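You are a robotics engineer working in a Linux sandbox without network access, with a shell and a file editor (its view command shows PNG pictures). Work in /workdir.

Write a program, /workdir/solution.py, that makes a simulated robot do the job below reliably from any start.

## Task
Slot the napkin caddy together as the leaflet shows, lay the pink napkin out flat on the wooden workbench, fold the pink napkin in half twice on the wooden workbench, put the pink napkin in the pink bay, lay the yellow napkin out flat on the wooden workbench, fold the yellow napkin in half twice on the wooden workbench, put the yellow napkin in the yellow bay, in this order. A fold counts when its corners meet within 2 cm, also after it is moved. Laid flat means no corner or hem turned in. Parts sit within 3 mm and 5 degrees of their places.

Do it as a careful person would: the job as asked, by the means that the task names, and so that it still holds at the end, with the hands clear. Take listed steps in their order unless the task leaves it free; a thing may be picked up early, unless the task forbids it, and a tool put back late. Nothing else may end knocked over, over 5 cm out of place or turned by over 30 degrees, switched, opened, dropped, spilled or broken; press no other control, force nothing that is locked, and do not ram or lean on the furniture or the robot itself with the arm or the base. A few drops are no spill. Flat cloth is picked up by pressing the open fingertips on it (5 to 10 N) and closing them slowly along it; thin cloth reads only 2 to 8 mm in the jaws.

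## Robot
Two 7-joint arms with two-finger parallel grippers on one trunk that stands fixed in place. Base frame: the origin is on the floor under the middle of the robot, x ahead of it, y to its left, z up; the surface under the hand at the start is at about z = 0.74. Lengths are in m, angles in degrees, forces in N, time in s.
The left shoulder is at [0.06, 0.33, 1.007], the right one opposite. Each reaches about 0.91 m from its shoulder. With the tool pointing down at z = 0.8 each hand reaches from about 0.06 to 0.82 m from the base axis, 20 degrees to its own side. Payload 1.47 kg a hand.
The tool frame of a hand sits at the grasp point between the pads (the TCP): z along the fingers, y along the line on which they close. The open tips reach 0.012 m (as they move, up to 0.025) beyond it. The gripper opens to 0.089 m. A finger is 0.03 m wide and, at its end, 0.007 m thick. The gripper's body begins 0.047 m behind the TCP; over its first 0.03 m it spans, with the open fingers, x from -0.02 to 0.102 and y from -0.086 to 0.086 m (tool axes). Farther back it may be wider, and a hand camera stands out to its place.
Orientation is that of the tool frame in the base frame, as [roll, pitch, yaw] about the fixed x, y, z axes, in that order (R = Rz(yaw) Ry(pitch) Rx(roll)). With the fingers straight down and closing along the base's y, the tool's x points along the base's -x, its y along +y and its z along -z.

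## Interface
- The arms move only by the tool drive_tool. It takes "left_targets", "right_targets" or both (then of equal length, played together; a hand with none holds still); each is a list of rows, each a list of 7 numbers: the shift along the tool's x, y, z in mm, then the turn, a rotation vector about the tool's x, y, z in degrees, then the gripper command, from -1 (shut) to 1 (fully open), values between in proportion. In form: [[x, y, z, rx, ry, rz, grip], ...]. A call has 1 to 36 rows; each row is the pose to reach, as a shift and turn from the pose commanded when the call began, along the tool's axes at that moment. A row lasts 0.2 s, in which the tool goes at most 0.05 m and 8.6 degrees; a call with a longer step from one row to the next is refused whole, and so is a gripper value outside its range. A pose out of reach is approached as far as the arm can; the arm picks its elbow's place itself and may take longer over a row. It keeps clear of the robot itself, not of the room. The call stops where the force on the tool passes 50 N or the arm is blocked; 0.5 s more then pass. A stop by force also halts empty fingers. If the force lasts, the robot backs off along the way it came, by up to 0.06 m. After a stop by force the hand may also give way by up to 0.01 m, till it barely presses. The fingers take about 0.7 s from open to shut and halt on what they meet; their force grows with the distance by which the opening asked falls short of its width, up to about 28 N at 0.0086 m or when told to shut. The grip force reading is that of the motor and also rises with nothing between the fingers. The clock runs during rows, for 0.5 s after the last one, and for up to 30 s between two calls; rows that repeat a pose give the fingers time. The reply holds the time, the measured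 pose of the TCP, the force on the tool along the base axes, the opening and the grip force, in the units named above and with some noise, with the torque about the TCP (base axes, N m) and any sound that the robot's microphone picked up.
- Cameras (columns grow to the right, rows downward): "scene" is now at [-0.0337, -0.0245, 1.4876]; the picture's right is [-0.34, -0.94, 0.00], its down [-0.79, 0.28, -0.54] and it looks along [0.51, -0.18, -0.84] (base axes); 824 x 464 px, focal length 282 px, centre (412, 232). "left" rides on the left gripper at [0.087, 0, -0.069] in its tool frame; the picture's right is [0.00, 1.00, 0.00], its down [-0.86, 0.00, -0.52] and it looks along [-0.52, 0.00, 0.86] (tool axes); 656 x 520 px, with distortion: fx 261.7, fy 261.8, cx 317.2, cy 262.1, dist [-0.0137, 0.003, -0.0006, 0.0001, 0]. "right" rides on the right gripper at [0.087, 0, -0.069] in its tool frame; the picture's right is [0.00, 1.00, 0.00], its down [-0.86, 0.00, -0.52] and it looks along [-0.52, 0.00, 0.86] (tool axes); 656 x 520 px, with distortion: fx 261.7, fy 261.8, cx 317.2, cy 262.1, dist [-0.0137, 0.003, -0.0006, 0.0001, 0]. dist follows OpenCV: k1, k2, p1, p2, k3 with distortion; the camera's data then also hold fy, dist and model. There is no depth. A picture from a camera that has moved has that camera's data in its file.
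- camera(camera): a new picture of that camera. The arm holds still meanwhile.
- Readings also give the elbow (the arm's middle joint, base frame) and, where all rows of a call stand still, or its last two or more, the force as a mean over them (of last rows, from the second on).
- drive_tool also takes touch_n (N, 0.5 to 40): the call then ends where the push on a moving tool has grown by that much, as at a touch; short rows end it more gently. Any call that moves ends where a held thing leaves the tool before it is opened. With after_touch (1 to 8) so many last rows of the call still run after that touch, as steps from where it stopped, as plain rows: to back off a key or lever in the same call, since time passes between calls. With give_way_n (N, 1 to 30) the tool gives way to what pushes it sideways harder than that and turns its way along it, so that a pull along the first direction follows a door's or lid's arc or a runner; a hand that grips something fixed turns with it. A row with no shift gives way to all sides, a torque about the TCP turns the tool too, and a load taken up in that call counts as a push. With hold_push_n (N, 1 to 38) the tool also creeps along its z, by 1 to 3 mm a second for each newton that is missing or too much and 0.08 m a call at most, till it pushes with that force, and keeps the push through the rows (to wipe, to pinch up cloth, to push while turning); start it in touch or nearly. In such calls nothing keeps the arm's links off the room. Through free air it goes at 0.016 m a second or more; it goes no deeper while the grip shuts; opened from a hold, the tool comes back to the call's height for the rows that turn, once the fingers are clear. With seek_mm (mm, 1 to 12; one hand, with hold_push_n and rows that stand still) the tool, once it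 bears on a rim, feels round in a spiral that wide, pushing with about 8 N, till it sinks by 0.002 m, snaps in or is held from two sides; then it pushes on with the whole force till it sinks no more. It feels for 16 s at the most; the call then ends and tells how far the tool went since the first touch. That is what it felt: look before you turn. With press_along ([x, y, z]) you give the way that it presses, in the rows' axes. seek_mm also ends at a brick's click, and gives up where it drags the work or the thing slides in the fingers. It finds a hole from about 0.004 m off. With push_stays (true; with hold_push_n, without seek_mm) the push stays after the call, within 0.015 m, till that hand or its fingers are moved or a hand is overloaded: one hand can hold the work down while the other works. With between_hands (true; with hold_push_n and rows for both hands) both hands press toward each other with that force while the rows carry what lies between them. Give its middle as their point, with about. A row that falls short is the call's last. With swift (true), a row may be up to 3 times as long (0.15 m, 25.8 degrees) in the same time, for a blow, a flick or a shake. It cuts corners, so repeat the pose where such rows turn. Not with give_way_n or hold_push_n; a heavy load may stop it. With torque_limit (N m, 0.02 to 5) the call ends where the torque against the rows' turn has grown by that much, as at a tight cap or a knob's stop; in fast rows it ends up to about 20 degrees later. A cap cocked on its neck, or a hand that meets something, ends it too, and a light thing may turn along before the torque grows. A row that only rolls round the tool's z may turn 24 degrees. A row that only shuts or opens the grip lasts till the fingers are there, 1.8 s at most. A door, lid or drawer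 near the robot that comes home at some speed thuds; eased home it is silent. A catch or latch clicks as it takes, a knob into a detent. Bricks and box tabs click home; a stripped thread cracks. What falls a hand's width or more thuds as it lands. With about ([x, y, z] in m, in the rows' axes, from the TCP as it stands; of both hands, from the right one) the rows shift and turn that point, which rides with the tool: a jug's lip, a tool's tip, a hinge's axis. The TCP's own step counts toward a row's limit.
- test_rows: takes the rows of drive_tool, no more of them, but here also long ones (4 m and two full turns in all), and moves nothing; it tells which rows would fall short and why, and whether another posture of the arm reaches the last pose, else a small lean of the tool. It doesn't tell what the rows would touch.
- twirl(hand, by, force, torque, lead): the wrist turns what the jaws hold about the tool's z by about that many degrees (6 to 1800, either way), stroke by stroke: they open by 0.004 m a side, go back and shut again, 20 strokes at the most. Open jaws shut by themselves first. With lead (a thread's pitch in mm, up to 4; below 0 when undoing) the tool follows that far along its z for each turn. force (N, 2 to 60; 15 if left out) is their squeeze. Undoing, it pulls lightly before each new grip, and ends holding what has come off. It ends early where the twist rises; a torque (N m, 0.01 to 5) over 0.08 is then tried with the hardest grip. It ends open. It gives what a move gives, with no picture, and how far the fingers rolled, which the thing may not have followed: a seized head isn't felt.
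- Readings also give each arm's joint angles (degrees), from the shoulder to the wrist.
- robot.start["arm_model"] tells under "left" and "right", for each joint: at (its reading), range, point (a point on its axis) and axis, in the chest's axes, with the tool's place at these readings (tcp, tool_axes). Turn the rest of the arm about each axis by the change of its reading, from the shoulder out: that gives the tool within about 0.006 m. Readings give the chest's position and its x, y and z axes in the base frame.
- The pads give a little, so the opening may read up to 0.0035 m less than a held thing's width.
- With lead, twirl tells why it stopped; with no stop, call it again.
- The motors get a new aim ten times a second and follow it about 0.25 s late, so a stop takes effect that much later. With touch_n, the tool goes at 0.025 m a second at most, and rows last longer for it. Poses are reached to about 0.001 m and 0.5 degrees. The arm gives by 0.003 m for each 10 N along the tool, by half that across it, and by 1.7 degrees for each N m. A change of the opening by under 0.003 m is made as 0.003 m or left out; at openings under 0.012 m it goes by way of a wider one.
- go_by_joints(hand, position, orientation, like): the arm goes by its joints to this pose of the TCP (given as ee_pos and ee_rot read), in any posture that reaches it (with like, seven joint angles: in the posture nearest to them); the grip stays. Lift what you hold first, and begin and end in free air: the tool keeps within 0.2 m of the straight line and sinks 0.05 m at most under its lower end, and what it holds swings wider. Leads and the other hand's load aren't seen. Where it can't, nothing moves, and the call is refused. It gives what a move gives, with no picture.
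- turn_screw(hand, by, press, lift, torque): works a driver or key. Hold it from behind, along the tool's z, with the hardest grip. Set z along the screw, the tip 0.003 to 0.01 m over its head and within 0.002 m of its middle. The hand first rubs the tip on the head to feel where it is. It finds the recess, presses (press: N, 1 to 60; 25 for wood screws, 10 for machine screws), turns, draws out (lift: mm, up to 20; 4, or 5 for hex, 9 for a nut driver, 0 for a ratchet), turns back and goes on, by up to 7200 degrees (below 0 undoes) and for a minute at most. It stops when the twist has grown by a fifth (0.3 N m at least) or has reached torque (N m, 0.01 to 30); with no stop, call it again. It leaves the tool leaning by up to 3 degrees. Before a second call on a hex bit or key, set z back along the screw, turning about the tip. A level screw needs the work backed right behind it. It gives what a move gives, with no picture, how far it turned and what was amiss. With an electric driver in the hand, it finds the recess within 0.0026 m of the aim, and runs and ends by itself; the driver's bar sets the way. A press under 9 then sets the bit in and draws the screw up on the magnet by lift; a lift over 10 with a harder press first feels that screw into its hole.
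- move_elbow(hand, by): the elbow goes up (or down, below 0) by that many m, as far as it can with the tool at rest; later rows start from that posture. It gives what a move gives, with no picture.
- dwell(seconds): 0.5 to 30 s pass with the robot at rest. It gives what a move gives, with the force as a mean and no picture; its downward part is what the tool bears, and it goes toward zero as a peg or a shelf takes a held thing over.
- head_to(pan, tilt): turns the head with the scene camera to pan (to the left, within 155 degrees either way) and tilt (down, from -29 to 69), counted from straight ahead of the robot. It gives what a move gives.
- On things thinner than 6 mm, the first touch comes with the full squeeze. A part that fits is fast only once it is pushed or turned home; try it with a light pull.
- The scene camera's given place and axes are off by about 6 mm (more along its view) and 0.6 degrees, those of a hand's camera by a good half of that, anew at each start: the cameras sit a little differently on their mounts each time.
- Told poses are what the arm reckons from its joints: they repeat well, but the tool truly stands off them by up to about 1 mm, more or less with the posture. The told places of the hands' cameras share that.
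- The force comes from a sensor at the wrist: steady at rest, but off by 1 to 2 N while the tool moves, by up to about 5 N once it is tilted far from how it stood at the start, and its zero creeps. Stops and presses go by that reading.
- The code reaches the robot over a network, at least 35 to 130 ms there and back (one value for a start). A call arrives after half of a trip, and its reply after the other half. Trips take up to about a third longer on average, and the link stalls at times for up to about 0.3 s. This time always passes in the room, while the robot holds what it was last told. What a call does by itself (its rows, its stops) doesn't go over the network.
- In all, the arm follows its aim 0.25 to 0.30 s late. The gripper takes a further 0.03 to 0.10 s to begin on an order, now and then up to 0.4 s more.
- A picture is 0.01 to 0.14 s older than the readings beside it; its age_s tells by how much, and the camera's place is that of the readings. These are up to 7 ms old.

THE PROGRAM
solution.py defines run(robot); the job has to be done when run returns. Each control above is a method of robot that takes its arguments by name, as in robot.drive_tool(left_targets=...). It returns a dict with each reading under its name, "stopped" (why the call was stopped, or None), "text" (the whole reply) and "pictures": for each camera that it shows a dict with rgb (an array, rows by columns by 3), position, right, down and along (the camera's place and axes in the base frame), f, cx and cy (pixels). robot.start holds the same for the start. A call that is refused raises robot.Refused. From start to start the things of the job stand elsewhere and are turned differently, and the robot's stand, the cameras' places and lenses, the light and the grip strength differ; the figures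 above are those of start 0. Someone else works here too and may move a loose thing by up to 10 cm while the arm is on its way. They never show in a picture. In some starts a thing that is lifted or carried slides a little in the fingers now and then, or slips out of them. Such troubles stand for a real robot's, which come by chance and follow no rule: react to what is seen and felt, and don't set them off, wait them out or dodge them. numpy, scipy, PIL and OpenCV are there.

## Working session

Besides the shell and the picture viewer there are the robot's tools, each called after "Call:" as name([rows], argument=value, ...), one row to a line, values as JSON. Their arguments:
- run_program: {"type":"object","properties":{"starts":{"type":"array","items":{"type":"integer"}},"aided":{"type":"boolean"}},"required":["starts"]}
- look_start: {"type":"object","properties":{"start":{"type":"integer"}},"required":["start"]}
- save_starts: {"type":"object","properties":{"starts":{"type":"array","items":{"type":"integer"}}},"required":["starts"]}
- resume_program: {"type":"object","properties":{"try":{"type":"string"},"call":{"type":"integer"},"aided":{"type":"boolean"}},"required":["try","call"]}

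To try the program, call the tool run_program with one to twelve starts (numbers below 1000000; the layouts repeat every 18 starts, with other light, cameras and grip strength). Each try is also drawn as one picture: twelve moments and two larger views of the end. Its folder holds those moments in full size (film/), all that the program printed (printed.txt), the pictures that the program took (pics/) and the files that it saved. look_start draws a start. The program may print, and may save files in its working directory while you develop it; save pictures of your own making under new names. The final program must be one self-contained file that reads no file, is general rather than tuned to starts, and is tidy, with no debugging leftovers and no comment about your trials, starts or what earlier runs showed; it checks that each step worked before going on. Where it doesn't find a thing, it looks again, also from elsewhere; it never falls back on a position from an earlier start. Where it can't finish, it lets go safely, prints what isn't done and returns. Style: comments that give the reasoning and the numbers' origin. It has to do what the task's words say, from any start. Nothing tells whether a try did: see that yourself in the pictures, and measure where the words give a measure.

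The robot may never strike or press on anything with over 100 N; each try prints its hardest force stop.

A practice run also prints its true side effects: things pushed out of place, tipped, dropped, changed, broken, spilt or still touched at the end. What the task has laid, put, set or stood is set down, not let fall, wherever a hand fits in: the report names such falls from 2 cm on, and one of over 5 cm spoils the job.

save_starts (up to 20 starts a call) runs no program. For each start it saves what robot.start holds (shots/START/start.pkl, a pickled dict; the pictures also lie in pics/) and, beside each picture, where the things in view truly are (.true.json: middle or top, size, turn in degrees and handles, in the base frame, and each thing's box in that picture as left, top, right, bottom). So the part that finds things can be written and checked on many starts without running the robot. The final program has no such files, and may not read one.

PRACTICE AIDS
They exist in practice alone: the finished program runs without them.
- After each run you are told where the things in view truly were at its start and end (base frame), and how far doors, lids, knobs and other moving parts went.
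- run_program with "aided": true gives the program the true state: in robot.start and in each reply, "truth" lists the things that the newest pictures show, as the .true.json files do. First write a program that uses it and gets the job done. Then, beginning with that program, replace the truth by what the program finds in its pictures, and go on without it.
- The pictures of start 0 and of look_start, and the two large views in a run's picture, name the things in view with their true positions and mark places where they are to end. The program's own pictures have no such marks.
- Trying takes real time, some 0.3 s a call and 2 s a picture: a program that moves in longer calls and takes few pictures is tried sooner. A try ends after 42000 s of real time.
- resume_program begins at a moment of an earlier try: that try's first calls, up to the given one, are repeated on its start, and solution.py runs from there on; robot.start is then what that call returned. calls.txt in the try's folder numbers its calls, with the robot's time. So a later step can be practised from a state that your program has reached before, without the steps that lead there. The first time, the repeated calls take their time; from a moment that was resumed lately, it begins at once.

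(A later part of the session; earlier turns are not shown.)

```bash
cd /workdir; sed -n 1,260p dev/p7_flatten.py
```

```text
CLOTH_Z = BENCH + 0.002
PRESSED_Z = BENCH + TIP_REACH + 0.001       # the TCP while the fingertips stand on the cloth
PINCH_GAP = 0.03            # narrower jaws slip off the hem instead of buckling it
LIP = 0.0127                # a pinch leaves the hem creased this far in
FRESH_LIP, IRONED_LIP = 0.0075, 0.0045      # least heights: a sound lip stands 12 mm high, and 10 once ironed
# What shut jaws read: empty under 0.3 mm, on one layer of cloth 1.4 to 1.8 by the grip's strength,
# on two layers 0.35 to 0.9 more, on four 3.1 to 3.6.
HOLDS = 0.0007
TWO_LAYERS, FOUR_LAYERS = (HOLDS, 0.0032), (0.0026, 0.0039)
PATIENCE = 6000             # s on the robot's clock after which no napkin is laid out anew


class Spoilt(Failed):
    """A step went wrong in a way that laying the napkin out anew can mend."""


def tip_pose(xy, z, yaw, pitch=0.0, roll=0.0, gap=0.0):
    """The pose that brings the point between the fingertips, not the TCP, to a place."""
    q = pose(xy, z, yaw, pitch, roll, gap)
    q[:3] -= TIP_REACH * tool_axes(q)[:, 2]
    return q


def lean_toward(way, yaw, degrees):
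    """The roll that points the fingers a little along a level way that runs with the closing line."""
    return degrees * np.sign(direction(yaw - 90) @ way)


def off_caddy(worker, places, half=(0.19, 0.1)):
    return (np.abs((places - worker.caddy.xy) @ worker.caddy.axes[:2, :2]) > half).any(-1)


def workable(worker, hand, q):
    """In reach, with the fingers beside the caddy. The gripper's body, which spans 0.102 to the camera's
    side and begins 0.07 above the tips, clears the sides, but not the end boards' arches or the divider."""
    turn = turn_z(q[3])[:2, :2].T
    fingers = q[:2] + box(0, 0, 0.02, 0.03) @ turn
    body = q[:2] + np.mgrid[-0.115:0.04:0.015, -0.06:0.07:0.015].reshape(2, -1).T @ turn
    clear = off_caddy(worker, fingers).all() and all(off_caddy(worker, body, half).all() for half in ((0.18, 0.065), (0.015, 0.1)))
    camera = q[:2] - CAMERA_IN_TOOL[0] * direction(q[3])
    crossed = np.linalg.norm([q[:2], camera] - SHOULDER[other(hand)], axis=1).min() < 0.175      # the robot would keep it off
    return reachable(hand, q, -0.01) and not crossed and (q[2] > 0.87 or clear)


class Space:
    """A stretch of bare bench: the x of the bench's near edge and of the stretch's far end,
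    the y of its middle and of the bench's left edge, and the places that trays take up."""

    def __init__(self, near, end, y, left, trays):
        self.near, self.end, self.y, self.left, self.trays = near, end, y, left, trays
        self.other_napkin = np.inf          # the x at which it begins
        # A hem that is let go ends up to 0.035 beyond the jaws.
        self.release = min(near + NAPKIN - 0.015, end - 0.04)
        self.middle = np.array([self.release + 0.035 - NAPKIN / 2, y])

    def on_bench(self, place, margin):
        """True if a fingertip can stand there: so far from the edges, and half its width from a tray's rim."""
        return place[0] > self.near + margin and place[1] < self.left - margin and self.trays.query(place)[0] > 0.015


def abreast(middle, z, width, yaws, turn=0.0):
    """Both hands side by side, the left one on the left; turned as a pair by an angle."""
    return {h: pose(middle + side * width / 2 * direction(90 + turn), z, yaws[h] + turn, 0, 0, 0) for h, side in zip(HANDS, (1, -1))}


CAMERAS_OUTWARD = {"left": 270.0, "right": -270.0}


def survey(worker):
    """Finds the bench's edges and the deepest stretch in front of the trays that both hands can work on."""
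    for shift in (0, 0.1, -0.1):
        find_caddy(worker)
        xy = np.array([0.4, worker.caddy.xy[1] + 0.36])
        top = TopView(worker.look("left", xy + [0, shift], 0.5, 180), xy + [0, shift], np.array([0.3, 0.48]), BENCH, 0.002)
        near, left = bench_edge(top, np.array([-1, 0])), bench_edge(top, np.array([0, 1]))
        log('EDGES', near, left)
        if near is None or left is None:
            continue
        near, left = near[0][0], left[0][1]
        xs, ys = top.grid[..., 0], top.grid[..., 1]
        floors = ndimage.binary_opening(colour_masks(top.rgb, top.wood)["grey"] & top.seen, iterations=3)
        floors &= (xs > near + 0.02) & (ys < left - 0.02)
        trays = ndimage.binary_dilation(floors, iterations=7)       # with their rims and what those hide
        blocked = trays | ~off_caddy(worker, top.grid)
        options = []
        for y in np.arange(xy[1] - 0.04, left - NAPKIN / 2 - 0.02, 0.01):
            space = Space(near, xs[blocked & (np.abs(ys - y) < NAPKIN / 2 + 0.015)].min(initial=near + 0.35), y, left, cKDTree(top.grid[trays]))
            stages = [abreast(np.array([x, y]), z, 0.22, CAMERAS_OUTWARD)
                      for x, z in ((near - 0.03, 0.93), (near + 0.035, PRESSED_Z), (near + NAPKIN, PRESSED_Z))]
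            if space.end > near + NAPKIN - 0.005 and all(workable(worker, h, stage[h]) for stage in stages for h in HANDS):
                options.append((min(space.end, near + 0.3) - 0.05 * abs(y - xy[1]), len(options), space))
        if options:
            log('SPACE', vars(max(options)[2]))
            return max(options)[2]
    raise Failed("no room was found on the bench to spread a napkin")


def napkin_in(worker, view, colour, space, centre, half, cell=0.001, least=0.005):
    def allowed(top):           # the bays have the napkins' colours, and so has the leaflet, which stands 0.56 back
        return off_caddy(worker, top.grid) & (top.grid[..., 0] < space.near + 0.55)
    return napkin_outline(view, colour, centre, half, CLOTH_Z, allowed, cell, least)


def napkin_places(worker, colour, space):
    """Where a napkin may be: where it was left, else as the head sees it, else as the hands see it from high up."""
    if colour in worker.last_seen:
        yield worker.last_seen[colour]
    worker.park(*HANDS)
    lookouts = (("left", (0.4, space.left - 0.2)), ("left", (0.65, space.left - 0.2)), ("right", (0.45, -0.25)))
    for view in itertools.chain([worker.view("scene")], (worker.look(h, xy, 0.5, wound(h, xy, 180)) for h, xy in lookouts)):
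        outline = napkin_in(worker, view, colour, space, BENCH_MIDDLE, BENCH_HALF + [0.05, 0.1], 0.003)
        if outline is not None:
            yield outline.middle


def see_napkin(worker, colour, space, height=0.4):
    """A napkin's whole outline, from straight above."""
    for xy in napkin_places(worker, colour, space):
        for extra in (0, 0.04, 0.1):
            hand = "left" if xy[1] > -0.25 else "right"
            outline = napkin_in(worker, worker.look(hand, xy, height + extra, wound(hand, xy, 180)), colour, space, xy, 0.3)
            if outline is None:
                break
            xy = worker.last_seen[colour] = outline.middle
            if outline.whole:
                state(colour, 'seen area %.3f' % (outline.area / NAPKIN ** 2))
                return outline
    raise Failed("the " + colour + " napkin was not found on the bench")


def slide(worker, hand, start, to, by=0.0):
    """Presses on the cloth and takes it along, also turning: it slips on the bench long before it does under the tips."""
    worker.park(other(hand))
    worker.travel({hand: pose(start, 0.81, *start[3:])})
    push = worker.push([hand], 5)
    worker.go(hand, pose(z=BENCH + 0.0035 + tip_reach(start[6])), step=0.02)
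    worker.go(hand, *[pose()] * 6, pose(to, yaw=start[3] + by), hold_push_n=push, step=0.03, turn=6)
    worker.go(hand, pose(z=0.86))


def drag(worker, space, outline, way, by):
    """Slides a crumpled napkin by a shift, with the shut fingertips on its farthest part along a way."""
    inner = outline.top.grid[ndimage.binary_erosion(outline.mask, iterations=14)]
    for place in inner[np.argsort(-inner @ way)][::200]:
        goal = np.clip(place + by, [space.near + 0.03, -np.inf], [np.inf, space.left - 0.03])
        for hand in sorted(HANDS, key=lambda h: np.linalg.norm(SHOULDER[h] - place)):
            start = pose(place, PRESSED_Z, wound(hand, place, 180, 180), 0, 0, 0)
            if space.on_bench(place, 0.02) and workable(worker, hand, start) and workable(worker, hand, pose(goal, *start[2:])):
                log('DRAG', hand, place, by)
                slide(worker, hand, start, goal)
                return outline.middle + goal - place
    raise Failed("no hand reaches a napkin")


def clear_space(worker, colour, later, space):
    """Slides the napkin whose turn is still to come behind the stretch where the other will be spread.
    If the two are crumpled up against each other, that other one is drawn away first."""
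    for attempt in range(6):
        behind = see_napkin(worker, later, space)
        outline = napkin_in(worker, behind.top.view, colour, space, behind.middle, 0.3, least=0.001)
        lacking = space.release + 0.04 - behind.points[:, 0].min()
        if lacking < 0 and not behind.touches(outline):
            return
        if behind.touches(outline) and attempt % 3 < 2:
            outline = see_napkin(worker, colour, space)
            if outline.area < 0.6 * NAPKIN ** 2:
                way = unit(unit(outline.middle - behind.middle) + 3 * (space.middle - outline.middle))
                worker.last_seen[colour] = drag(worker, space, outline, way, 0.07 * way)
                continue
        worker.last_seen[later] = drag(worker, space, behind, np.array([-1, 0]), np.array([max(lacking, 0) + 0.035, 0]))


def see_alone(worker, colour, later, space):
    """A napkin's outline, with the other one out of its way."""
    for cleared in (False, True):
        outline = see_napkin(worker, colour, space)
        behind = later and napkin_in(worker, outline.top.view, later, space, outline.middle, 0.3, least=0.001)
        space.other_napkin = behind.points[:, 0].min() if behind else np.inf
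        if cleared or not (outline.touches(behind, 0.006) or space.other_napkin < space.release + 0.03):
            return outline
        clear_space(worker, colour, later, space)


def pinch(worker, spots, span=PINCH_GAP, floor=BENCH):
    """Each hand takes a loop of cloth at its {hand: (place on the edge, outward normal, yaw)}. The outer
    finger starts beside the cloth and sweeps in while the inner one stays, so that nothing is dragged.
    The hand leans so that the outer tip is the lower one; level, it may skim over the hem. The jaws
    close in small steps, since the push is not kept up while they move."""
    empty = sorted(spots, key=lambda h: h in worker.parked)
    for wide, lean, push in ((span, 2, 10), (span + 0.012, 0, 12)):
        starts = {}
        for h in empty:
            place, out, yaw = spots[h]
            starts[h] = tip_pose(place - (wide / 2 - 0.002) * out, floor + 0.035, yaw, 0, lean_toward(-out, yaw, lean), wide)
        worker.travel(starts)
        push = worker.push(empty, push)
        worker.move({h: [pose(z=floor + 0.003 + tip_reach(wide))] for h in empty}, step=0.02)
        gaps = [wide, wide, *np.linspace(wide, 0.013, 6)[1:], 0, 0]
        worker.move({h: [pose(starts[h][:2] - (wide - g) / 2 * spots[h][1], gap=g) for g in gaps] for h in empty}, hold_push_n=push)
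        worker.move({h: [pose(z=floor + 0.045, roll=0), pose()] for h in empty})
        log('PINCH', lean, [worker.opening(h) for h in spots])
        empty = [h for h in empty if worker.opening(h) < HOLDS]
        if not empty:
            return True
    return False


def holding(worker, hands, layers=(HOLDS, np.inf)):
    return all(layers[0] < worker.opening(h) < layers[1] for h in hands)


def let_go(worker, hands):
    worker.still({h: [0.045] for h in hands})
    worker.move({h: [pose(z=max(worker.aim[h][2], 0.88))] for h in hands})


def corner_score(corner, leg=None):
    """1 for a right angle whose legs run as hems do, at 45 degrees to the dots; less for other bends."""
    sharp = np.clip((135 - corner["angle"]) / 35, 0, 1)
    hems = np.exp(-(np.array(corner["skew"]) / 16) ** 2)
    return sharp * (0.2 + 0.4 * (hems.mean() if leg is None else hems[leg]) + 0.4 * hems.prod() * (corner["angle"] > 65))


def lay_by_corner(worker, colour, space, outline, inset, chance):
    """Hangs the napkin by its likeliest corner, so that it falls open, and draws it out along the bench."""
    options = []
    for corner, hand, flip in itertools.product(outline.corners(), HANDS, (90, -90)):
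        yaw = wound(hand, corner["tip"], heading(corner["out"]) + flip)
        turn = wrap(-90 - heading(corner["out"]))
        end = pose(space.middle + [0.01, -0.13], 0.785, yaw + turn, 0, 0, 0)
        begin = pose(end[:2] + [0, 0.4], 1.12, yaw + turn, 0, 0, 0)     # the diagonal is 0.36 long
        poses = pose(corner["tip"], PRESSED_Z, yaw, 0, 0, 0), begin, end
        if space.on_bench(corner["tip"], 0.008) and all(workable(worker, hand, q) for q in poses):
            score = corner_score(corner) + 4 * np.linalg.norm(corner["tip"] - outline.middle) - abs(turn) / 500
            options.append((score + 2 * chance(), len(options), hand, corner, yaw, begin, end))
    if not options:
        way = space.middle - outline.middle
        worker.last_seen[colour] = drag(worker, space, outline, way, way + np.clip([chance(), chance()], -0.03, 0.03))
        return
    _, _, hand, corner, yaw, begin, end = max(options)
    log('ONE', inset, hand, corner['tip'], corner['angle'], corner['skew'], yaw, end[3] - yaw)
    worker.park(other(hand))
    if pinch(worker, {hand: (corner["tip"] - inset * corner["out"], corner["out"], yaw)}, 0.036):
        def on_way(share, z):
            return pose(begin[:2] + share * (end[:2] - begin[:2]), z)
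        worker.go(hand, pose(outline.middle, 0.97), pose(z=1.12), begin, step=0.045)
        worker.go(hand, on_way(0.3, 1.06), on_way(0.55, 0.96), on_way(0.8, 0.85), end, step=0.04)
        worker.last_seen[colour] = space.middle
    let_go(worker, [hand])


def spot_beside(outline, index, way, inset):
    """The first place along the edge from a corner where the inner finger would stand on the cloth."""
    for along in range(16, 70, 3):
        place, normal = outline.hem(index + way * along, 11)
        place = place - inset * normal
        finger = place - (PINCH_GAP + 0.001) * normal + np.linspace(-0.012, 0.012, 7)[:, None] * [-normal[1], normal[0]]
        if outline.top.sample(outline.mask, finger).mean() > 0.7:
```

```bash
cd /workdir; sed -n 260,500p dev/p7_flatten.py
```

```text
        if outline.top.sample(outline.mask, finger).mean() > 0.7:
            break
    return place, normal


def hands_apart(poses):
    """True if neither the grippers with their cameras nor a gripper and the other arm come too close."""
    share = np.linspace(0, 1, 12)[:, None]
    body = {h: q[:2] - 0.087 * share * direction(q[3]) for h, q in poses.items()}
    arm = {h: SHOULDER[h] + share * (q[:2] - SHOULDER[h]) for h, q in poses.items()}
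    return all(cKDTree(body[h]).query(body[other(h)])[0].min() > 0.1 and cKDTree(arm[h]).query(poses[other(h)][:2])[0] > 0.125
               for h in HANDS)


def lane(space, width):
    """The y along which two hands lay a napkin. The left one has no room to spare toward its shoulder."""
    return space.y - max(width - 0.22, 0) / 2


class Pair:
    """A way for both hands to take two places of the outline and to bring them abreast."""

    def __init__(self, ends, flips):
        self.turn, self.width = wrap(heading(ends[0][0] - ends[1][0]) - 90), np.linalg.norm(ends[0][0] - ends[1][0])
        self.spots = {h: (*end, wound(h, end[0], heading(end[1]) + flip)) for h, end, flip in zip(HANDS, ends, flips)}
        self.yaws = {h: spot[2] - self.turn - wrap(spot[2] - self.turn - 90, 180) for h, spot in self.spots.items()}
        self.turns_over = (ends[0][1] + ends[1][1]) @ direction(self.turn) < 0
        cameras_inward = (wrap(self.yaws["left"]) > 0) + (wrap(self.yaws["right"]) < 0)
        self.cost = abs(self.turn) / 300 + 0.1 * cameras_inward

    def possible(self, worker, space):
        y = lane(space, self.width)
        stages = [{h: pose(place, PRESSED_Z, yaw, 0, 0, 0) for h, (place, _, yaw) in self.spots.items()},
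                  abreast(np.array([space.near - 0.03, y]), 0.93, self.width, self.yaws),
                  abreast(np.array([space.release, y]), 0.79, self.width, self.yaws)]
        return abs(self.turn) < 125 and all(hands_apart(s) and all(workable(worker, h, s[h]) for h in HANDS) for s in stages)


def likely_hems(outline):
    """Stretches of the outline as (first index, last index, score): 2.6 for a whole hem between two corners."""
    corners = outline.corners()
    for a, b in itertools.permutations(corners, 2):
        length = np.linalg.norm(a["tip"] - b["tip"])
        yield a["index"], b["index"], corner_score(a, 1) + corner_score(b, 0) + 0.6 * np.exp(-((length - 0.245) / 0.02) ** 2)
    for corner in corners:          # the hem's other corner may be hidden
        yield corner["index"], corner["index"] + 225, corner_score(corner, 1)
        yield corner["index"] - 225, corner["index"], corner_score(corner, 0)


def best_pair(worker, outline, space, inset, stale, worn, chance):
    """The stretch of outline that is most like a hem: its score and the Pair that takes it. A pinch leaves a
    ridge, and turning the napkin over makes that a lip by which the hem can be folded; so a whole hem is
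    rather laid that way. So is a doubled napkin, that its open side may get its turn. If the last lay is
    stale, the same edge is not laid the same way again. If the near hem is worn, it would give no lip."""
    options = []
    for first, last, score in likely_hems(outline):
        length = np.linalg.norm(outline.run(first, first + 1) - outline.run(last, last + 1))
        way_round = 0.001 * ((last - first) % len(outline.points))
        ends = spot_beside(outline, first, 1, inset), spot_beside(outline, last, -1, inset)
        if not 0.15 < length < 0.32 or way_round > 1.3 * length or not all(space.on_bench(p + 0.006 * n, 0.003) for p, n in ends):
            continue
        score -= way_round / length - 1
        luck = chance()
        for order, flips in itertools.product((ends, ends[::-1]), itertools.product((90, -90), repeat=2)):
            pair = Pair(order, flips)
            in_line = abs(pair.turn) < 45
            if not (stale and in_line and not pair.turns_over) and pair.possible(worker, space):
                liking = pair.turns_over * (0.9 if score > 2.1 else 0.6 if inset else -0.5)
                # A hem that is nearly in place is taken as it lies: turned, it would bring old creases to the sides.
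                cost = pair.cost + (1.5 * in_line if worn else (score > 2.1) * abs(pair.turn) / 200)
                options.append((score + liking - cost + luck, len(options), score, pair))
    return max(options)[2:] if options else (0, None)


def lay_by_pair(worker, colour, space, outline, pair):
    """Hangs the napkin between both hands in front of the bench and draws it in over the edge, which
    sweeps the lower hem out. Lowered onto the bench instead, that hem would roll under.
    Returns whether both hands kept their hold."""
    def follow(stages, **options):
        worker.move({h: [stage[h] for stage in stages] for h in HANDS}, **options)

    log('TWO', 'FLIP' if pair.turns_over else 'STRAIGHT', pair.spots, pair.yaws, pair.turn)
    if pinch(worker, pair.spots):
        left, right = (worker.aim[h][:2] for h in HANDS)
        width, yaws, turn = np.linalg.norm(left - right) - 0.004, pair.yaws, pair.turn
        over = np.array([space.near + 0.1, lane(space, width)])
        follow([abreast(((left + right) / 2 + outline.middle) / 2, 0.88, width, yaws, turn)]
               + [abreast(outline.middle + t * (over - outline.middle), 1.05, width, yaws, turn * (1 - t))
                  for t in np.linspace(0, 1, int(abs(turn) / 15) + 2)], step=0.045)
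        # Taut at 2 N, then 5 mm of slack.
        follow([abreast(over, 1.05, max(width, 0.26), yaws)], step=0.004, touch_n=2)
        width = worker.at("left")[1] - worker.at("right")[1] - 0.005
        log('WIDTH', width, [worker.opening(h) for h in HANDS])
        front = space.near - 0.03 if holding(worker, HANDS) else space.near + 0.03
        path = ((front, 1.05), (front, 1.05), (front, 0.93), (space.near + 0.03, 0.86), (space.near + 0.12, 0.80), (space.release, 0.79))
        follow([abreast(np.array([x, lane(space, width)]), z, width, yaws) for x, z in path], step=0.03)
        worker.last_seen[colour] = space.middle
    held = holding(worker, HANDS)
    let_go(worker, HANDS)
    return held


def iron(worker, place, out):
    """Strokes the hem at a place outward: one fingertip holds the cloth 44 mm inside it, and the other,
    which bears less, pushes over what stands up."""
    inner = place - 0.044 * out
    # Reaching across gets the arms in each other's way, but close to its shoulder the left one folds up tight and may stick.
    tight = np.linalg.norm(place - SHOULDER["left"]) < 0.2 and place[1] < 0.22
    for hand in HANDS[::-1] if tight else HANDS if place[1] < 0.27 else ["left"]:
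        yaws = sorted((wound(hand, inner, heading(out) + side) for side in (90, -90)), key=lambda y: abs(y - worker.aim[hand][3]))
        for yaw in yaws:
            start = tip_pose(inner, 0.78, yaw, 0, lean_toward(out, yaw, 1.5))
            stroke = [pose(start[:2] + gap / 2 * out, BENCH + 0.003 + tip_reach(gap), *start[3:6], gap)
                      for gap in (0, 0, 0, *np.linspace(0.013, 0.06, 6))]
            if workable(worker, hand, stroke[0]) and workable(worker, hand, stroke[-1]):
                worker.park(other(hand))
                worker.travel({hand: start})
                push = worker.push([hand], 4)
                worker.go(hand, stroke[0], step=0.02)
                worker.go(hand, *stroke[1:], hold_push_n=push)
                worker.go(hand, pose(z=TRAVEL_Z))
                log('IRON', hand, place, out)
                return
    log('NOIRON', place, out)


def strokes(square, again):
    """Where to iron, as (place on the cloth, way outward). At first both ways at each corner, where the jaws
    have left creases; if that was not enough, wherever the napkin is still short."""
    axes = square.ahead, square.left
    if again:
        lines = [(axis, aside) for axis in (0, 1) for aside in (-0.11, -0.055, 0, 0.055, 0.11) if square.span(axis, aside) < NAPKIN - 0.006]
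    else:
        lines = itertools.product((0, 1), (-0.11, 0.11))
    return [(square.middle + aside * axes[1 - axis], way * axes[axis]) for axis, aside in lines for way in (-1, 1)]


def square_up(worker, colour, space, square, by):
    """Slides an open napkin away from the robot by a length and turns it square. Returns its new outline."""
    start = pose(square.middle, 0, wound("left", square.middle, square.yaw, 180), 0, 0, FULL_GAP)
    slide(worker, "left", start, square.middle + [by, 0], -square.yaw)
    log('NOTE squared', round(by, 3))
    return see_napkin(worker, colour, space)


def lies_open(outline):
    """True if no more than a hem or a corner is turned in."""
    return Rectangle(outline, 0).fits(NAPKIN, 0.03, 0.01, 0.03)


def lies_flat(outline):
    """A hem or corner that is turned in takes a whole lip's width, 12 mm, off the outline."""
    return Rectangle(outline, 0).fits(NAPKIN, 0.008, 0.006, 0.008)


def smooth_out(worker, colour, space, outline):
    """Irons a napkin that lies open, twice if need be. Returns its new outline."""
    for again in (False, True):
        square = Rectangle(outline, 0)
        # The fingers need 0.033 beyond the far hem's crease, and both hands work best square to the robot.
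        crowded = square.middle[0] + square.size[0] / 2 - again * LIP + 0.033 - min(space.end, space.other_napkin)
        if crowded > 0.004 or abs(square.yaw) > 8:
            outline = square_up(worker, colour, space, square, -max(crowded, 0))
            square = Rectangle(outline, 0)
        for start, out in strokes(square, again):
            iron(worker, outline.leaves(start, out), out)
        outline = see_napkin(worker, colour, space)
        if lies_flat(outline) or not lies_open(outline):
            break
    return outline


def lip_heights(worker, colour, space, outline):
    """How high the far and the near hem of an open napkin stand, each at its left and right corner.
    What is raised shows farther out from low above the napkin than it did from high up."""
    square = Rectangle(outline, 0)
    heights = np.zeros((2, 2))
    for column, side in enumerate((1, -1)):
        beside = side * square.left
        view = worker.look("left", square.middle + 0.11 * beside, 0.15, square.yaw + 90)
        low = napkin_in(worker, view, colour, space, square.middle, 0.18)
        for row, out in enumerate((square.ahead, -square.ahead) if low else ()):
            starts = square.middle + 0.09 * out + np.arange(0.108, 0.12, 0.001)[:, None] * beside
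            reach = np.array([np.mean([o.leaves(start, out) @ out for start in starts]) for o in (outline, low)])
            lenses = np.array([o.top.view.frame.origin for o in (outline, low)])
            slope = (reach - lenses[:, :2] @ out) / (lenses[:, 2] - CLOTH_Z)
            heights[row, column] = (reach[1] - reach[0]) / (slope[1] - slope[0])
    return heights


def lay_flat(worker, colour, later, space, doubled, dice):
    """Lays the napkin out again and again, each time by the best corners that show, till it is a full
    square. Returns its Rectangle; the far hem is then left with a low lip that points outward."""
    laid, by_corner, stuck, area = None, False, int(doubled), 0
    for attempt in range(30):
        if worker.reading["time_s"] > PATIENCE:
            break
        outline = see_alone(worker, colour, later, space)
        # A corner that lacks its lip curls in the first fold two times in three, so that is the last resort.
        fussy = attempt < 12
        far, near = lip_heights(worker, colour, space, outline) if fussy and lies_open(outline) else np.zeros((2, 2))
        if laid and laid.turns_over and not stuck and lies_open(outline) and (far.min() > FRESH_LIP or not fussy):
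            outline = smooth_out(worker, colour, space, outline)
            far, near = lip_heights(worker, colour, space, outline) if fussy and lies_open(outline) else np.zeros((2, 2))
            square = Rectangle(outline, 0)
            # A far corner that is tucked under hardly dents the outline, but shortens its hem by 7 mm or more.
            lost = NAPKIN - np.linalg.norm(square.tips[0] - square.tips[1])
            if lies_flat(outline) and (far.min() > IRONED_LIP and lost < 0.007 if fussy else lost < 0.011):
                return square
        # Turning over swaps the hems, and the corners that stood with those that lay flat. That gives two lips
        # at once if both near corners lie flat, and in a second go if both far ones stand. Else a side is taken, once.
        worn = near.max() > IRONED_LIP > far.min() and not (laid and abs(laid.turn) > 60)
        # A finger has to stand between the near hem and the bench's edge.
        if outline.area > 0.9 * NAPKIN ** 2 and outline.points[:, 0].min() < space.near + 0.011:
            square = Rectangle(outline, 0)
            outline = square_up(worker, colour, space, square, space.near + 0.018 - square.middle[0] - square.points[:, 0].min())
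        # A napkin that stays small is doubled along the edge taken. A pinch inside the edge gets the top layer alone.
        before, area = area, outline.area / NAPKIN ** 2
        gained = area > before + 0.05
        stuck = 0 if area > 0.7 or by_corner or (laid and gained) else stuck + bool(laid)
        inset = 0.015 * bool(stuck)

        def chance():               # grows, so that a grip that keeps failing is not chosen for ever
            return dice.normal(0, min(0.04 + 0.015 * attempt, 0.3))
        score, pair = best_pair(worker, outline, space, inset, area > 0.9 or (laid and not gained), worn, chance)
        log('PAIR', score, stuck, 'worn' * bool(worn))
        by_corner = pair is None or stuck > 2 or score < (0.3 if by_corner else 2.0 if area < 0.42 else 0.9)
        if by_corner:
            lay_by_corner(worker, colour, space, outline, inset, chance)
        laid = pair if not by_corner and lay_by_pair(worker, colour, space, outline, pair) else None
    raise Failed("the " + colour + " napkin could not be laid flat")
```

```bash
cd /workdir; cat dev/p8_fold.py dev/p9_run.py
```

```text
HALF = NAPKIN / 2
# The way of a hem that is folded over: angle about the fold, share of the full radius, share of the hand's
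# turn. It keeps inside the circle, since a taut flap would drag the lower half along.
ARC = ((10, 1, 0.05), (30, 0.97, 0.15), (55, 0.93, 0.3), (90, 0.85, 0.55), (120, 0.85, 0.8), (145, 0.9, 1), (160, 0.93, 1))
FACE_TILT = 70              # fingers this far from upright take an overhang by its faces
STAGGER = 0.0035            # what the top layer creeps toward the hems on the way into the bay
LAYER_EDGE = 0.028          # see corner_shade
EDGE_GAP = 0.004            # between the lower fingertip and the bench's edge


def fold_path(axis, radius, out, yaw, rolls, miss, drop):
    """Takes fingertips from one side of a fold's axis to the other. They end above the mirror place, shifted by miss."""
    path = [tip_pose(axis + radius * k * np.cos(np.radians(angle)) * out + miss * angle / 180, CLOTH_Z + radius * k * np.sin(np.radians(angle)),
                     yaw, 0, rolls[0] + share * (rolls[1] - rolls[0])) for angle, k, share in ARC]
    return path + [tip_pose(axis - radius * out + miss, CLOTH_Z + drop, yaw, 0, rolls[1])]


def corner_shade(outline, folded, side=1):
    """The steepest change of brightness, per mm, from 15 to 45 mm inside a near corner (side 1: the right
    one). Smooth cloth stays under 2 %; the edge of a layer that falls short or is turned up makes 3 to 6 %."""
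    light = ndimage.gaussian_filter(np.log(outline.top.rgb.sum(2) + 1.0), 0.5)
    undotted = ndimage.grey_opening(light, footprint=cv2.getStructuringElement(cv2.MORPH_ELLIPSE, (7, 7)))
    slope = ndimage.gaussian_gradient_magnitude(undotted, 1.2) * (ndimage.distance_transform_edt(outline.mask) > 5)
    depths = np.mgrid[16:45, 10:45].reshape(2, -1).T / 1000
    return np.sort(outline.top.sample(slope, folded.middle + (depths - folded.size / 2) @ [folded.ahead, side * folded.left]))[-25]


def first_fold(worker, colour, space, square, fussy):
    """Folds the far half toward the robot. The jaws close on the hem's lip from both sides without pressing on
    the bench, and carrying it over bends the lip back straight; a pinch would leave a crease that props
    the corners apart. Returns the strip's Rectangle."""
    ahead, left, crease = square.ahead, square.left, HALF - LIP
    # Cloth shears easily, so a napkin often lies as a slight rhombus. Steering the hem makes up for half of
    # that; more would twist it, since the fold line turns along.
    aside = np.clip(0.25 * square.tips[:, 1] @ [-1, -1, 1, 1] - 0.0008, -0.004, 0.004)
    axes = abreast(square.middle + 0.001 * ahead, 0.80, NAPKIN - 0.04, CAMERAS_OUTWARD, square.yaw)
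    worker.travel({h: pose(q[:2] + (crease + 0.003) * ahead, *q[2:6], PINCH_GAP) for h, q in axes.items()})
    low = BENCH + 0.0025 + tip_reach(PINCH_GAP)
    worker.move({h: [pose(z=low + 0.0035), pose(z=low), pose()] for h in HANDS}, step=0.02)
    worker.move({h: [pose(q[:2] + crease * ahead, gap=0)] for h, q in axes.items()})
    log('LIP', [worker.opening(h) for h in HANDS], 'aside', aside)
    if not holding(worker, HANDS) or abs(worker.opening("left") - worker.opening("right")) > 0.00025:     # one holds two layers
        let_go(worker, HANDS)
        raise Spoilt("the hem of the " + colour + " napkin could not be gripped")
    worker.move({h: fold_path(q[:2], crease, ahead, q[3], (0, 0), 0.002 * ahead + aside * left, 0.01) for h, q in axes.items()}, step=0.02)
    let_go(worker, HANDS)
    worker.last_seen[colour] = square.middle - HALF / 2 * ahead
    outline = see_napkin(worker, colour, space, 0.3)
    strip = Rectangle(outline, square.yaw)
    # Corners that miss each other by 12 mm make the strip 6 mm too wide at that end.
    even = strip.fits([HALF, NAPKIN], 0.012, 0.01, 0.012) and np.abs(strip.end_spans(0) - 0.1265).max() < 0.0065
    log('NOTE shade1', [round(1000 * corner_shade(outline, strip, side)) for side in (-1, 1)], even)
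    if not even or (fussy and max(corner_shade(outline, strip, side) for side in (-1, 1)) > LAYER_EDGE):
        raise Spoilt("the first fold of the " + colour + " napkin is uneven")
    return strip


def overhang(worker, colour, space, folded, turn, over):
    """Turns a folded napkin and slides it till it stands out over the bench's left edge. Returns the place
    just off that edge which is on the napkin's middle line, and the napkin's Rectangle."""
    size = folded.size[::-1] if turn else folded.size
    point, out = np.array([0, space.left]), np.array([0, 1.0])
    x = max(space.near + 0.11, 0.33)            # the arm folds no closer
    for attempt in range(5):
        by = heading(out) - 90 + turn - folded.yaw
        goal = crossing(point + (over - size[1] / 2) * out, direction(heading(out) - 90), np.array([x, 0]), np.array([0, 1]))
        if attempt and abs(by) < 2 and abs((goal - folded.middle) @ out) < 0.003:
            return folded.middle + (EDGE_GAP - (folded.middle - point) @ out) * folded.left, folded
        # The tips stand along a strip; on a square they end up along the edge, well inside it.
        yaw = wound("left", goal, folded.yaw + by / 2 + 90 * (size[1] < 0.2 and not turn), 180) - by / 2
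        slide(worker, "left", pose(folded.middle, 0, yaw, 0, 0, FULL_GAP), goal, by)
        worker.last_seen[colour], turn = goal, 0
        outline = see_napkin(worker, colour, space, 0.3)
        folded = Rectangle(outline, heading(out) - 90)
        if not folded.fits(size, [0.01, 0.025], 0.01, 0.018):
            break
        # What stands out droops and looks short, so the other end tells where the napkin lies.
        folded.middle, folded.size[1] = folded.middle + (size[1] - folded.size[1]) / 2 * folded.left, size[1]
        point, out = bench_edge(outline.top, np.array([0, 1])) or (point, out)
        space.left = point[1]
        log('EDGE', point, out, 'over', (folded.middle - point) @ out + size[1] / 2)
    raise Spoilt("the folded " + colour + " napkin could not be slid to the bench's edge")


def face_grip(worker, place, out, layers):
    """The left hand takes all layers of an overhang: the lower finger comes in 30 mm low, rises till it
    bears the cloth, and stays there while the upper one shuts. Returns the yaw, or None if the jaws read amiss."""
    yaw = wound("left", place, heading(out) + 90)
    across = np.array([*(-np.cos(np.radians(FACE_TILT)) * out), np.sin(np.radians(FACE_TILT))])

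    def lower_tip(back, below, gap):
        middle = np.array([*(place + back * out), BENCH + 0.001 - below]) + gap / 2 * across
        return tip_pose(middle, middle[2], yaw, 0, -FACE_TILT, gap)

    outside = lower_tip(0.05, 0.03, 0.06)
    worker.park("right")
    worker.travel({"left": pose(outside, 0.9, *outside[3:])})
    worker.go("left", outside, lower_tip(0.02, 0.03, 0.06), step=0.03)
    if not worker.go("left", lower_tip(0, 0.03, 0.06), lower_tip(0, 0, 0.06), step=0.005, touch_n=8):
        worker.go("left", *(lower_tip(0, 0, gap) for gap in (0.045, 0.03, 0.014, 0, 0)))
        log('FACE', worker.opening('left'))
        if holding(worker, ["left"], layers):
            return yaw
        worker.go("left", *(lower_tip(0, 0, gap) for gap in (0.014, 0.03)))
    worker.shift("left", [*(0.05 * out), 0], step=0.02)
    worker.go("left", pose(z=0.9))
    return None


def take_overhang(worker, colour, space, folded, turn, over, aside, layers):
    """Slides a folded napkin over the edge and grips it there, so far beside its middle toward the robot.
    Returns the gripped place, the hand's yaw and the napkin's Rectangle."""
    for attempt in range(3):
        place, folded = overhang(worker, colour, space, folded, turn * (attempt == 0), over + 0.003 * attempt)
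        place = place - aside * folded.ahead
        yaw = face_grip(worker, place, folded.left, layers)
        if yaw is not None:
            return place, yaw, folded
    raise Spoilt("the " + colour + " napkin could not be gripped at the bench's edge")


def second_fold(worker, colour, space, strip, fussy):
    """Folds the strip's left half onto its right half. A pinch from above would miss the lower layer,
    so the end is taken by its faces at the bench's edge. Returns the square's Rectangle."""
    place, yaw, strip = take_overhang(worker, colour, space, strip, 0, 0.022, 0, TWO_LAYERS)
    ahead, out, end_roll = strip.ahead, strip.left, 40
    *arc, end = fold_path(strip.middle, (place - strip.middle) @ out, out, yaw, (-FACE_TILT, end_roll), 0.008 * out + STAGGER * ahead, 0.014)
    worker.go("left", *arc, step=0.02, turn=6)
    worker.go("left", end, step=0.01)
    # The lower finger keeps its height while the jaws open, then slips out from under the hem.
    rise = np.sin(np.radians(end_roll)) / 2
    worker.go("left", *(pose(end[:2] - back * out, end[2] + gap * rise + up, gap=gap)
                        for gap, back, up in ((0.014, 0, 0), (0.03, 0, 0), (0.03, 0.02, 0.005), (0.03, 0.04, 0.085))), step=0.01)
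    worker.last_seen[colour] = strip.middle - HALF / 2 * out
    outline = see_napkin(worker, colour, space, 0.3)
    square = Rectangle(outline, strip.yaw)
    # Layers that miss each other widen the square, or notch its corner.
    size = HALF + np.array([STAGGER, 0])
    even = square.fits(size, 0.012, 0.006, 0.012) and all(square.end_spans(axis).max() < size[axis] + 0.0065 for axis in (0, 1))
    log('NOTE shade', round(1000 * corner_shade(outline, square)), even)
    if not even or (fussy and corner_shade(outline, square) > LAYER_EDGE):
        raise Spoilt("the second fold of the " + colour + " napkin is uneven")
    return square


def hand_over(worker, depth):
    """Passes the napkin from the left hand to the right one, which alone reaches the bays. It hangs as a
    diamond with its corners on top; each hand comes in square to one of the two upper sides."""
    corner = np.array([0.42, max(0.05, worker.caddy.xy[1] + 0.25), 1.0])
    down_left, down_right = unit([0, 1, -1]), unit([0, -1, -1])

    def hold(hand, left, right, gap):
        tips = corner + left * down_left + right * down_right
        return tip_pose(tips, tips[2], CAMERAS_OUTWARD[hand], -45, 0, gap)

    peek(worker, 'lifted', 'left')
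    worker.go("left", hold("left", 0.02, depth, 0), step=0.03)
    if not holding(worker, ["left"]):
        return False
    worker.travel({"right": hold("right", -0.05, 0.058, 0.07)})
    worker.go("right", hold("right", 0.018, 0.058, 0.07), step=0.02)
    peek(worker, 'around', 'right')
    worker.still({"right": [0, 0]})
    peek(worker, 'shut', 'right')
    log('OVER', [worker.opening(h) for h in HANDS])
    # Fewer than four layers within 18 mm of the edge mean that the corners do not meet.
    passed = worker.opening("right") > FOUR_LAYERS[0]
    giver, way = ("left", down_right) if passed else ("right", down_left)
    worker.still({giver: [0.04]})
    worker.shift(giver, -0.06 * way)
    peek(worker, 'lgone', 'right')
    if passed:
        worker.go("right", tip_pose(corner[:2] + [0, -0.11], 0.98, CAMERAS_OUTWARD["right"]), step=0.025)
    worker.park(giver)
    peek(worker, 'upright', 'right')
    return passed and holding(worker, ["right"])


def bay_of(caddy, colour):
    """A bay's middle, and the way from the divider to it."""
    away = caddy.axes[:2, 0] * (1 if colour == "yellow" else -1)
    return caddy.xy + BAY_X * away, away


def bay_path(caddy, colour):
    """The way of drawing a hanging napkin in over one side of its bay that strains the wrist least, or None.
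    The camera stays off the divider, and the fingers point back at the napkin, as they did when they took it."""
    middle, away = bay_of(caddy, colour)
    middle = middle - 0.006 * away          # the napkin is held that far beside its middle
    options = []
    for side, winding in itertools.product((90, -90), (0, -360)):
        yaw = heading(-away) + winding
        ahead = direction(yaw + side)
        path = [tip_pose(middle + along * ahead, z, yaw, 0, lean_toward(-ahead, yaw, tilt)) for along, z, tilt in (
            (-0.16, 0.98, 0), (-0.16, 0.9, 0), (-0.12, 0.86, 0), (-0.07, 0.82, 8), (-0.01, 0.79, 16), (0.038, 0.768, 16))]
        if all(reach_left("right", q) > 0.005 and room_left("right", q) > 0.005 for q in path):
            strain = max(150, *(abs(q[3] - wrist_middle("right", q)) for q in path))
            options.append((strain + 100 * (side > 0), len(options), path))
    return min(options)[2] if options else None


def lay_in_bay(worker, colour):
    """Looks at the caddy on the way, then lays down what the right hand holds. Returns whether it could."""
    path = bay_path(worker.caddy, colour)
    if path:
        worker.go("right", tip_pose((worker.caddy.xy + path[0][:2]) / 2, 0.99, path[0][3]), pose(), pose(), step=0.025)
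        worker.caddy = base_in(worker.view("right"), worker.caddy) or worker.caddy
        peek(worker, 'turned', 'right')
        path = bay_path(worker.caddy, colour)
        log('BAY', worker.caddy.origin, worker.caddy.yaw, path and path[-1])
    if not path or not holding(worker, ["right"]):
        return False
    worker.go("right", *path, step=0.025)
    peek(worker, 'laid', 'right')
    worker.go("right", pose(gap=0.014), pose(gap=0.028), pose(z=0.88), step=0.02)
    peek(worker, 'up', 'right')
    return True


def dotted(top):
    """Where a top view shows the napkins' dots: small spots that are at least 8 % paler than the cloth round them."""
    pale = ndimage.gaussian_filter(paleness(top.rgb), 1)
    labels, _ = ndimage.label(ndimage.white_tophat(pale, size=7) > 0.08)
    sizes = np.bincount(labels.ravel())
    near = ndimage.distance_transform_edt(~((sizes > 4) & (sizes < 60))[labels]) < 8
    return ndimage.distance_transform_edt(near) > 6


def napkin_in_bay(worker, colour, height):
    """The outline of what lies in a bay, or None. Only the dots tell it from the floor."""
    middle, _ = bay_of(worker.caddy, colour)
    view = worker.look("right", middle, height, wound("right", middle, worker.caddy.yaw + 90, 180))
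    state(colour, 'INBAY')
    return napkin_outline(view, colour, middle, 0.13, BASE_Z + 0.007, dotted, least=0.002)


def put_in_bay(worker, colour, space, square):
    """Takes the folded napkin by all four layers close to its corners, so that they stay together, and lays
    it in its bay. If it does not lie there as a square, it is taken out again."""
    over = 0.019
    place, yaw, square = take_overhang(worker, colour, space, square, -90, over, HALF / 2 - 0.02, FOUR_LAYERS)
    peek(worker, 'face', 'left')
    # Bending the gripped corner up past its yield creases all layers alike; in the bay they then point down together.
    worker.go("left", *(tip_pose(place - back * square.left, z, yaw, 0, roll) for back, z, roll in (
        (0, 0.752, -60), (0.006, 0.749, -20), (0.008, 0.748, 5), (0.03, 0.8, 0), (0.08, 0.88, 0))), step=0.022)
    if hand_over(worker, over - EDGE_GAP) and lay_in_bay(worker, colour):
        middle, away = bay_of(worker.caddy, colour)
        for height in (0.3, 0.24):
            outline = napkin_in_bay(worker, colour, height)
            if outline and np.linalg.norm(outline.middle - middle) < 0.025 and Rectangle(outline, worker.caddy.yaw).fits(HALF, 0.016, 0.02, 0.025):
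                return
        if outline:
            yaw = wound("right", middle, heading(-away))
            across = direction(yaw + 90)
            pinch(worker, {"right": (middle + (np.clip((outline.middle - middle) @ across, -0.02, 0.02) + 0.02) * across, across, yaw)}, 0.04, BASE_Z + 0.006)
    set_down(worker, colour, space)
    raise Spoilt("the " + colour + " napkin did not get into its bay folded")


def set_down(worker, colour, space):
    """Whatever cloth a hand still holds is laid on the bare bench; it may hang 0.27 below the fingertips."""
    for hand in HANDS:
        if worker.gap[hand] == 0 and holding(worker, [hand]):
            place = space.middle - [0, 0.07 * (hand == "right")]
            worker.park(other(hand))
            worker.go(hand, pose(z=1.1), pose(place - [0.04, 0], 1.08, CAMERAS_OUTWARD[hand], 0, 0), pose(place + [0.04, 0], 0.785), step=0.03)
            worker.last_seen[colour] = place
            let_go(worker, [hand])


def stow_napkin(worker, colour, later):
    """One napkin's three steps. After a step that went wrong it is laid out anew."""
    dice = np.random.default_rng(0)
    space = survey(worker)
    if later:
        clear_space(worker, colour, later, space)
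    for attempt in range(15):
        try:
            square = lay_flat(worker, colour, later, space, attempt > 0, dice)
            state(colour, 'FLAT')
            # The test by shade is dropped in the end, in case it is a shadow that keeps failing it.
            strip = first_fold(worker, colour, space, square, fussy=attempt < 6)
            state(colour, 'FOLD1')
            square = second_fold(worker, colour, space, strip, fussy=attempt < 6)
            state(colour, 'FOLD2')
            put_in_bay(worker, colour, space, square)
            return
        except Spoilt as trouble:
            log('SPOILT', trouble)
            reason = str(trouble)
    raise Failed(reason)


def run(robot):
    worker = Worker(robot)
    jobs = [("slot the caddy together", assemble, ()),
            ("lay out, fold and put away the pink napkin", stow_napkin, ("pink", "yellow")),
            ("lay out, fold and put away the yellow napkin", stow_napkin, ("yellow", None))]
    for done, (_, job, arguments) in enumerate(jobs):
        try:
            job(worker, *arguments)
        except (Failed, robot.Refused) as trouble:      # each step puts down what it holds before it gives up
            log('FAILED', trouble)
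            print("Not done: %s (%s)." % ("; ".join(name for name, _, _ in jobs[done:]), trouble))
            break
    worker.park(*HANDS)
```

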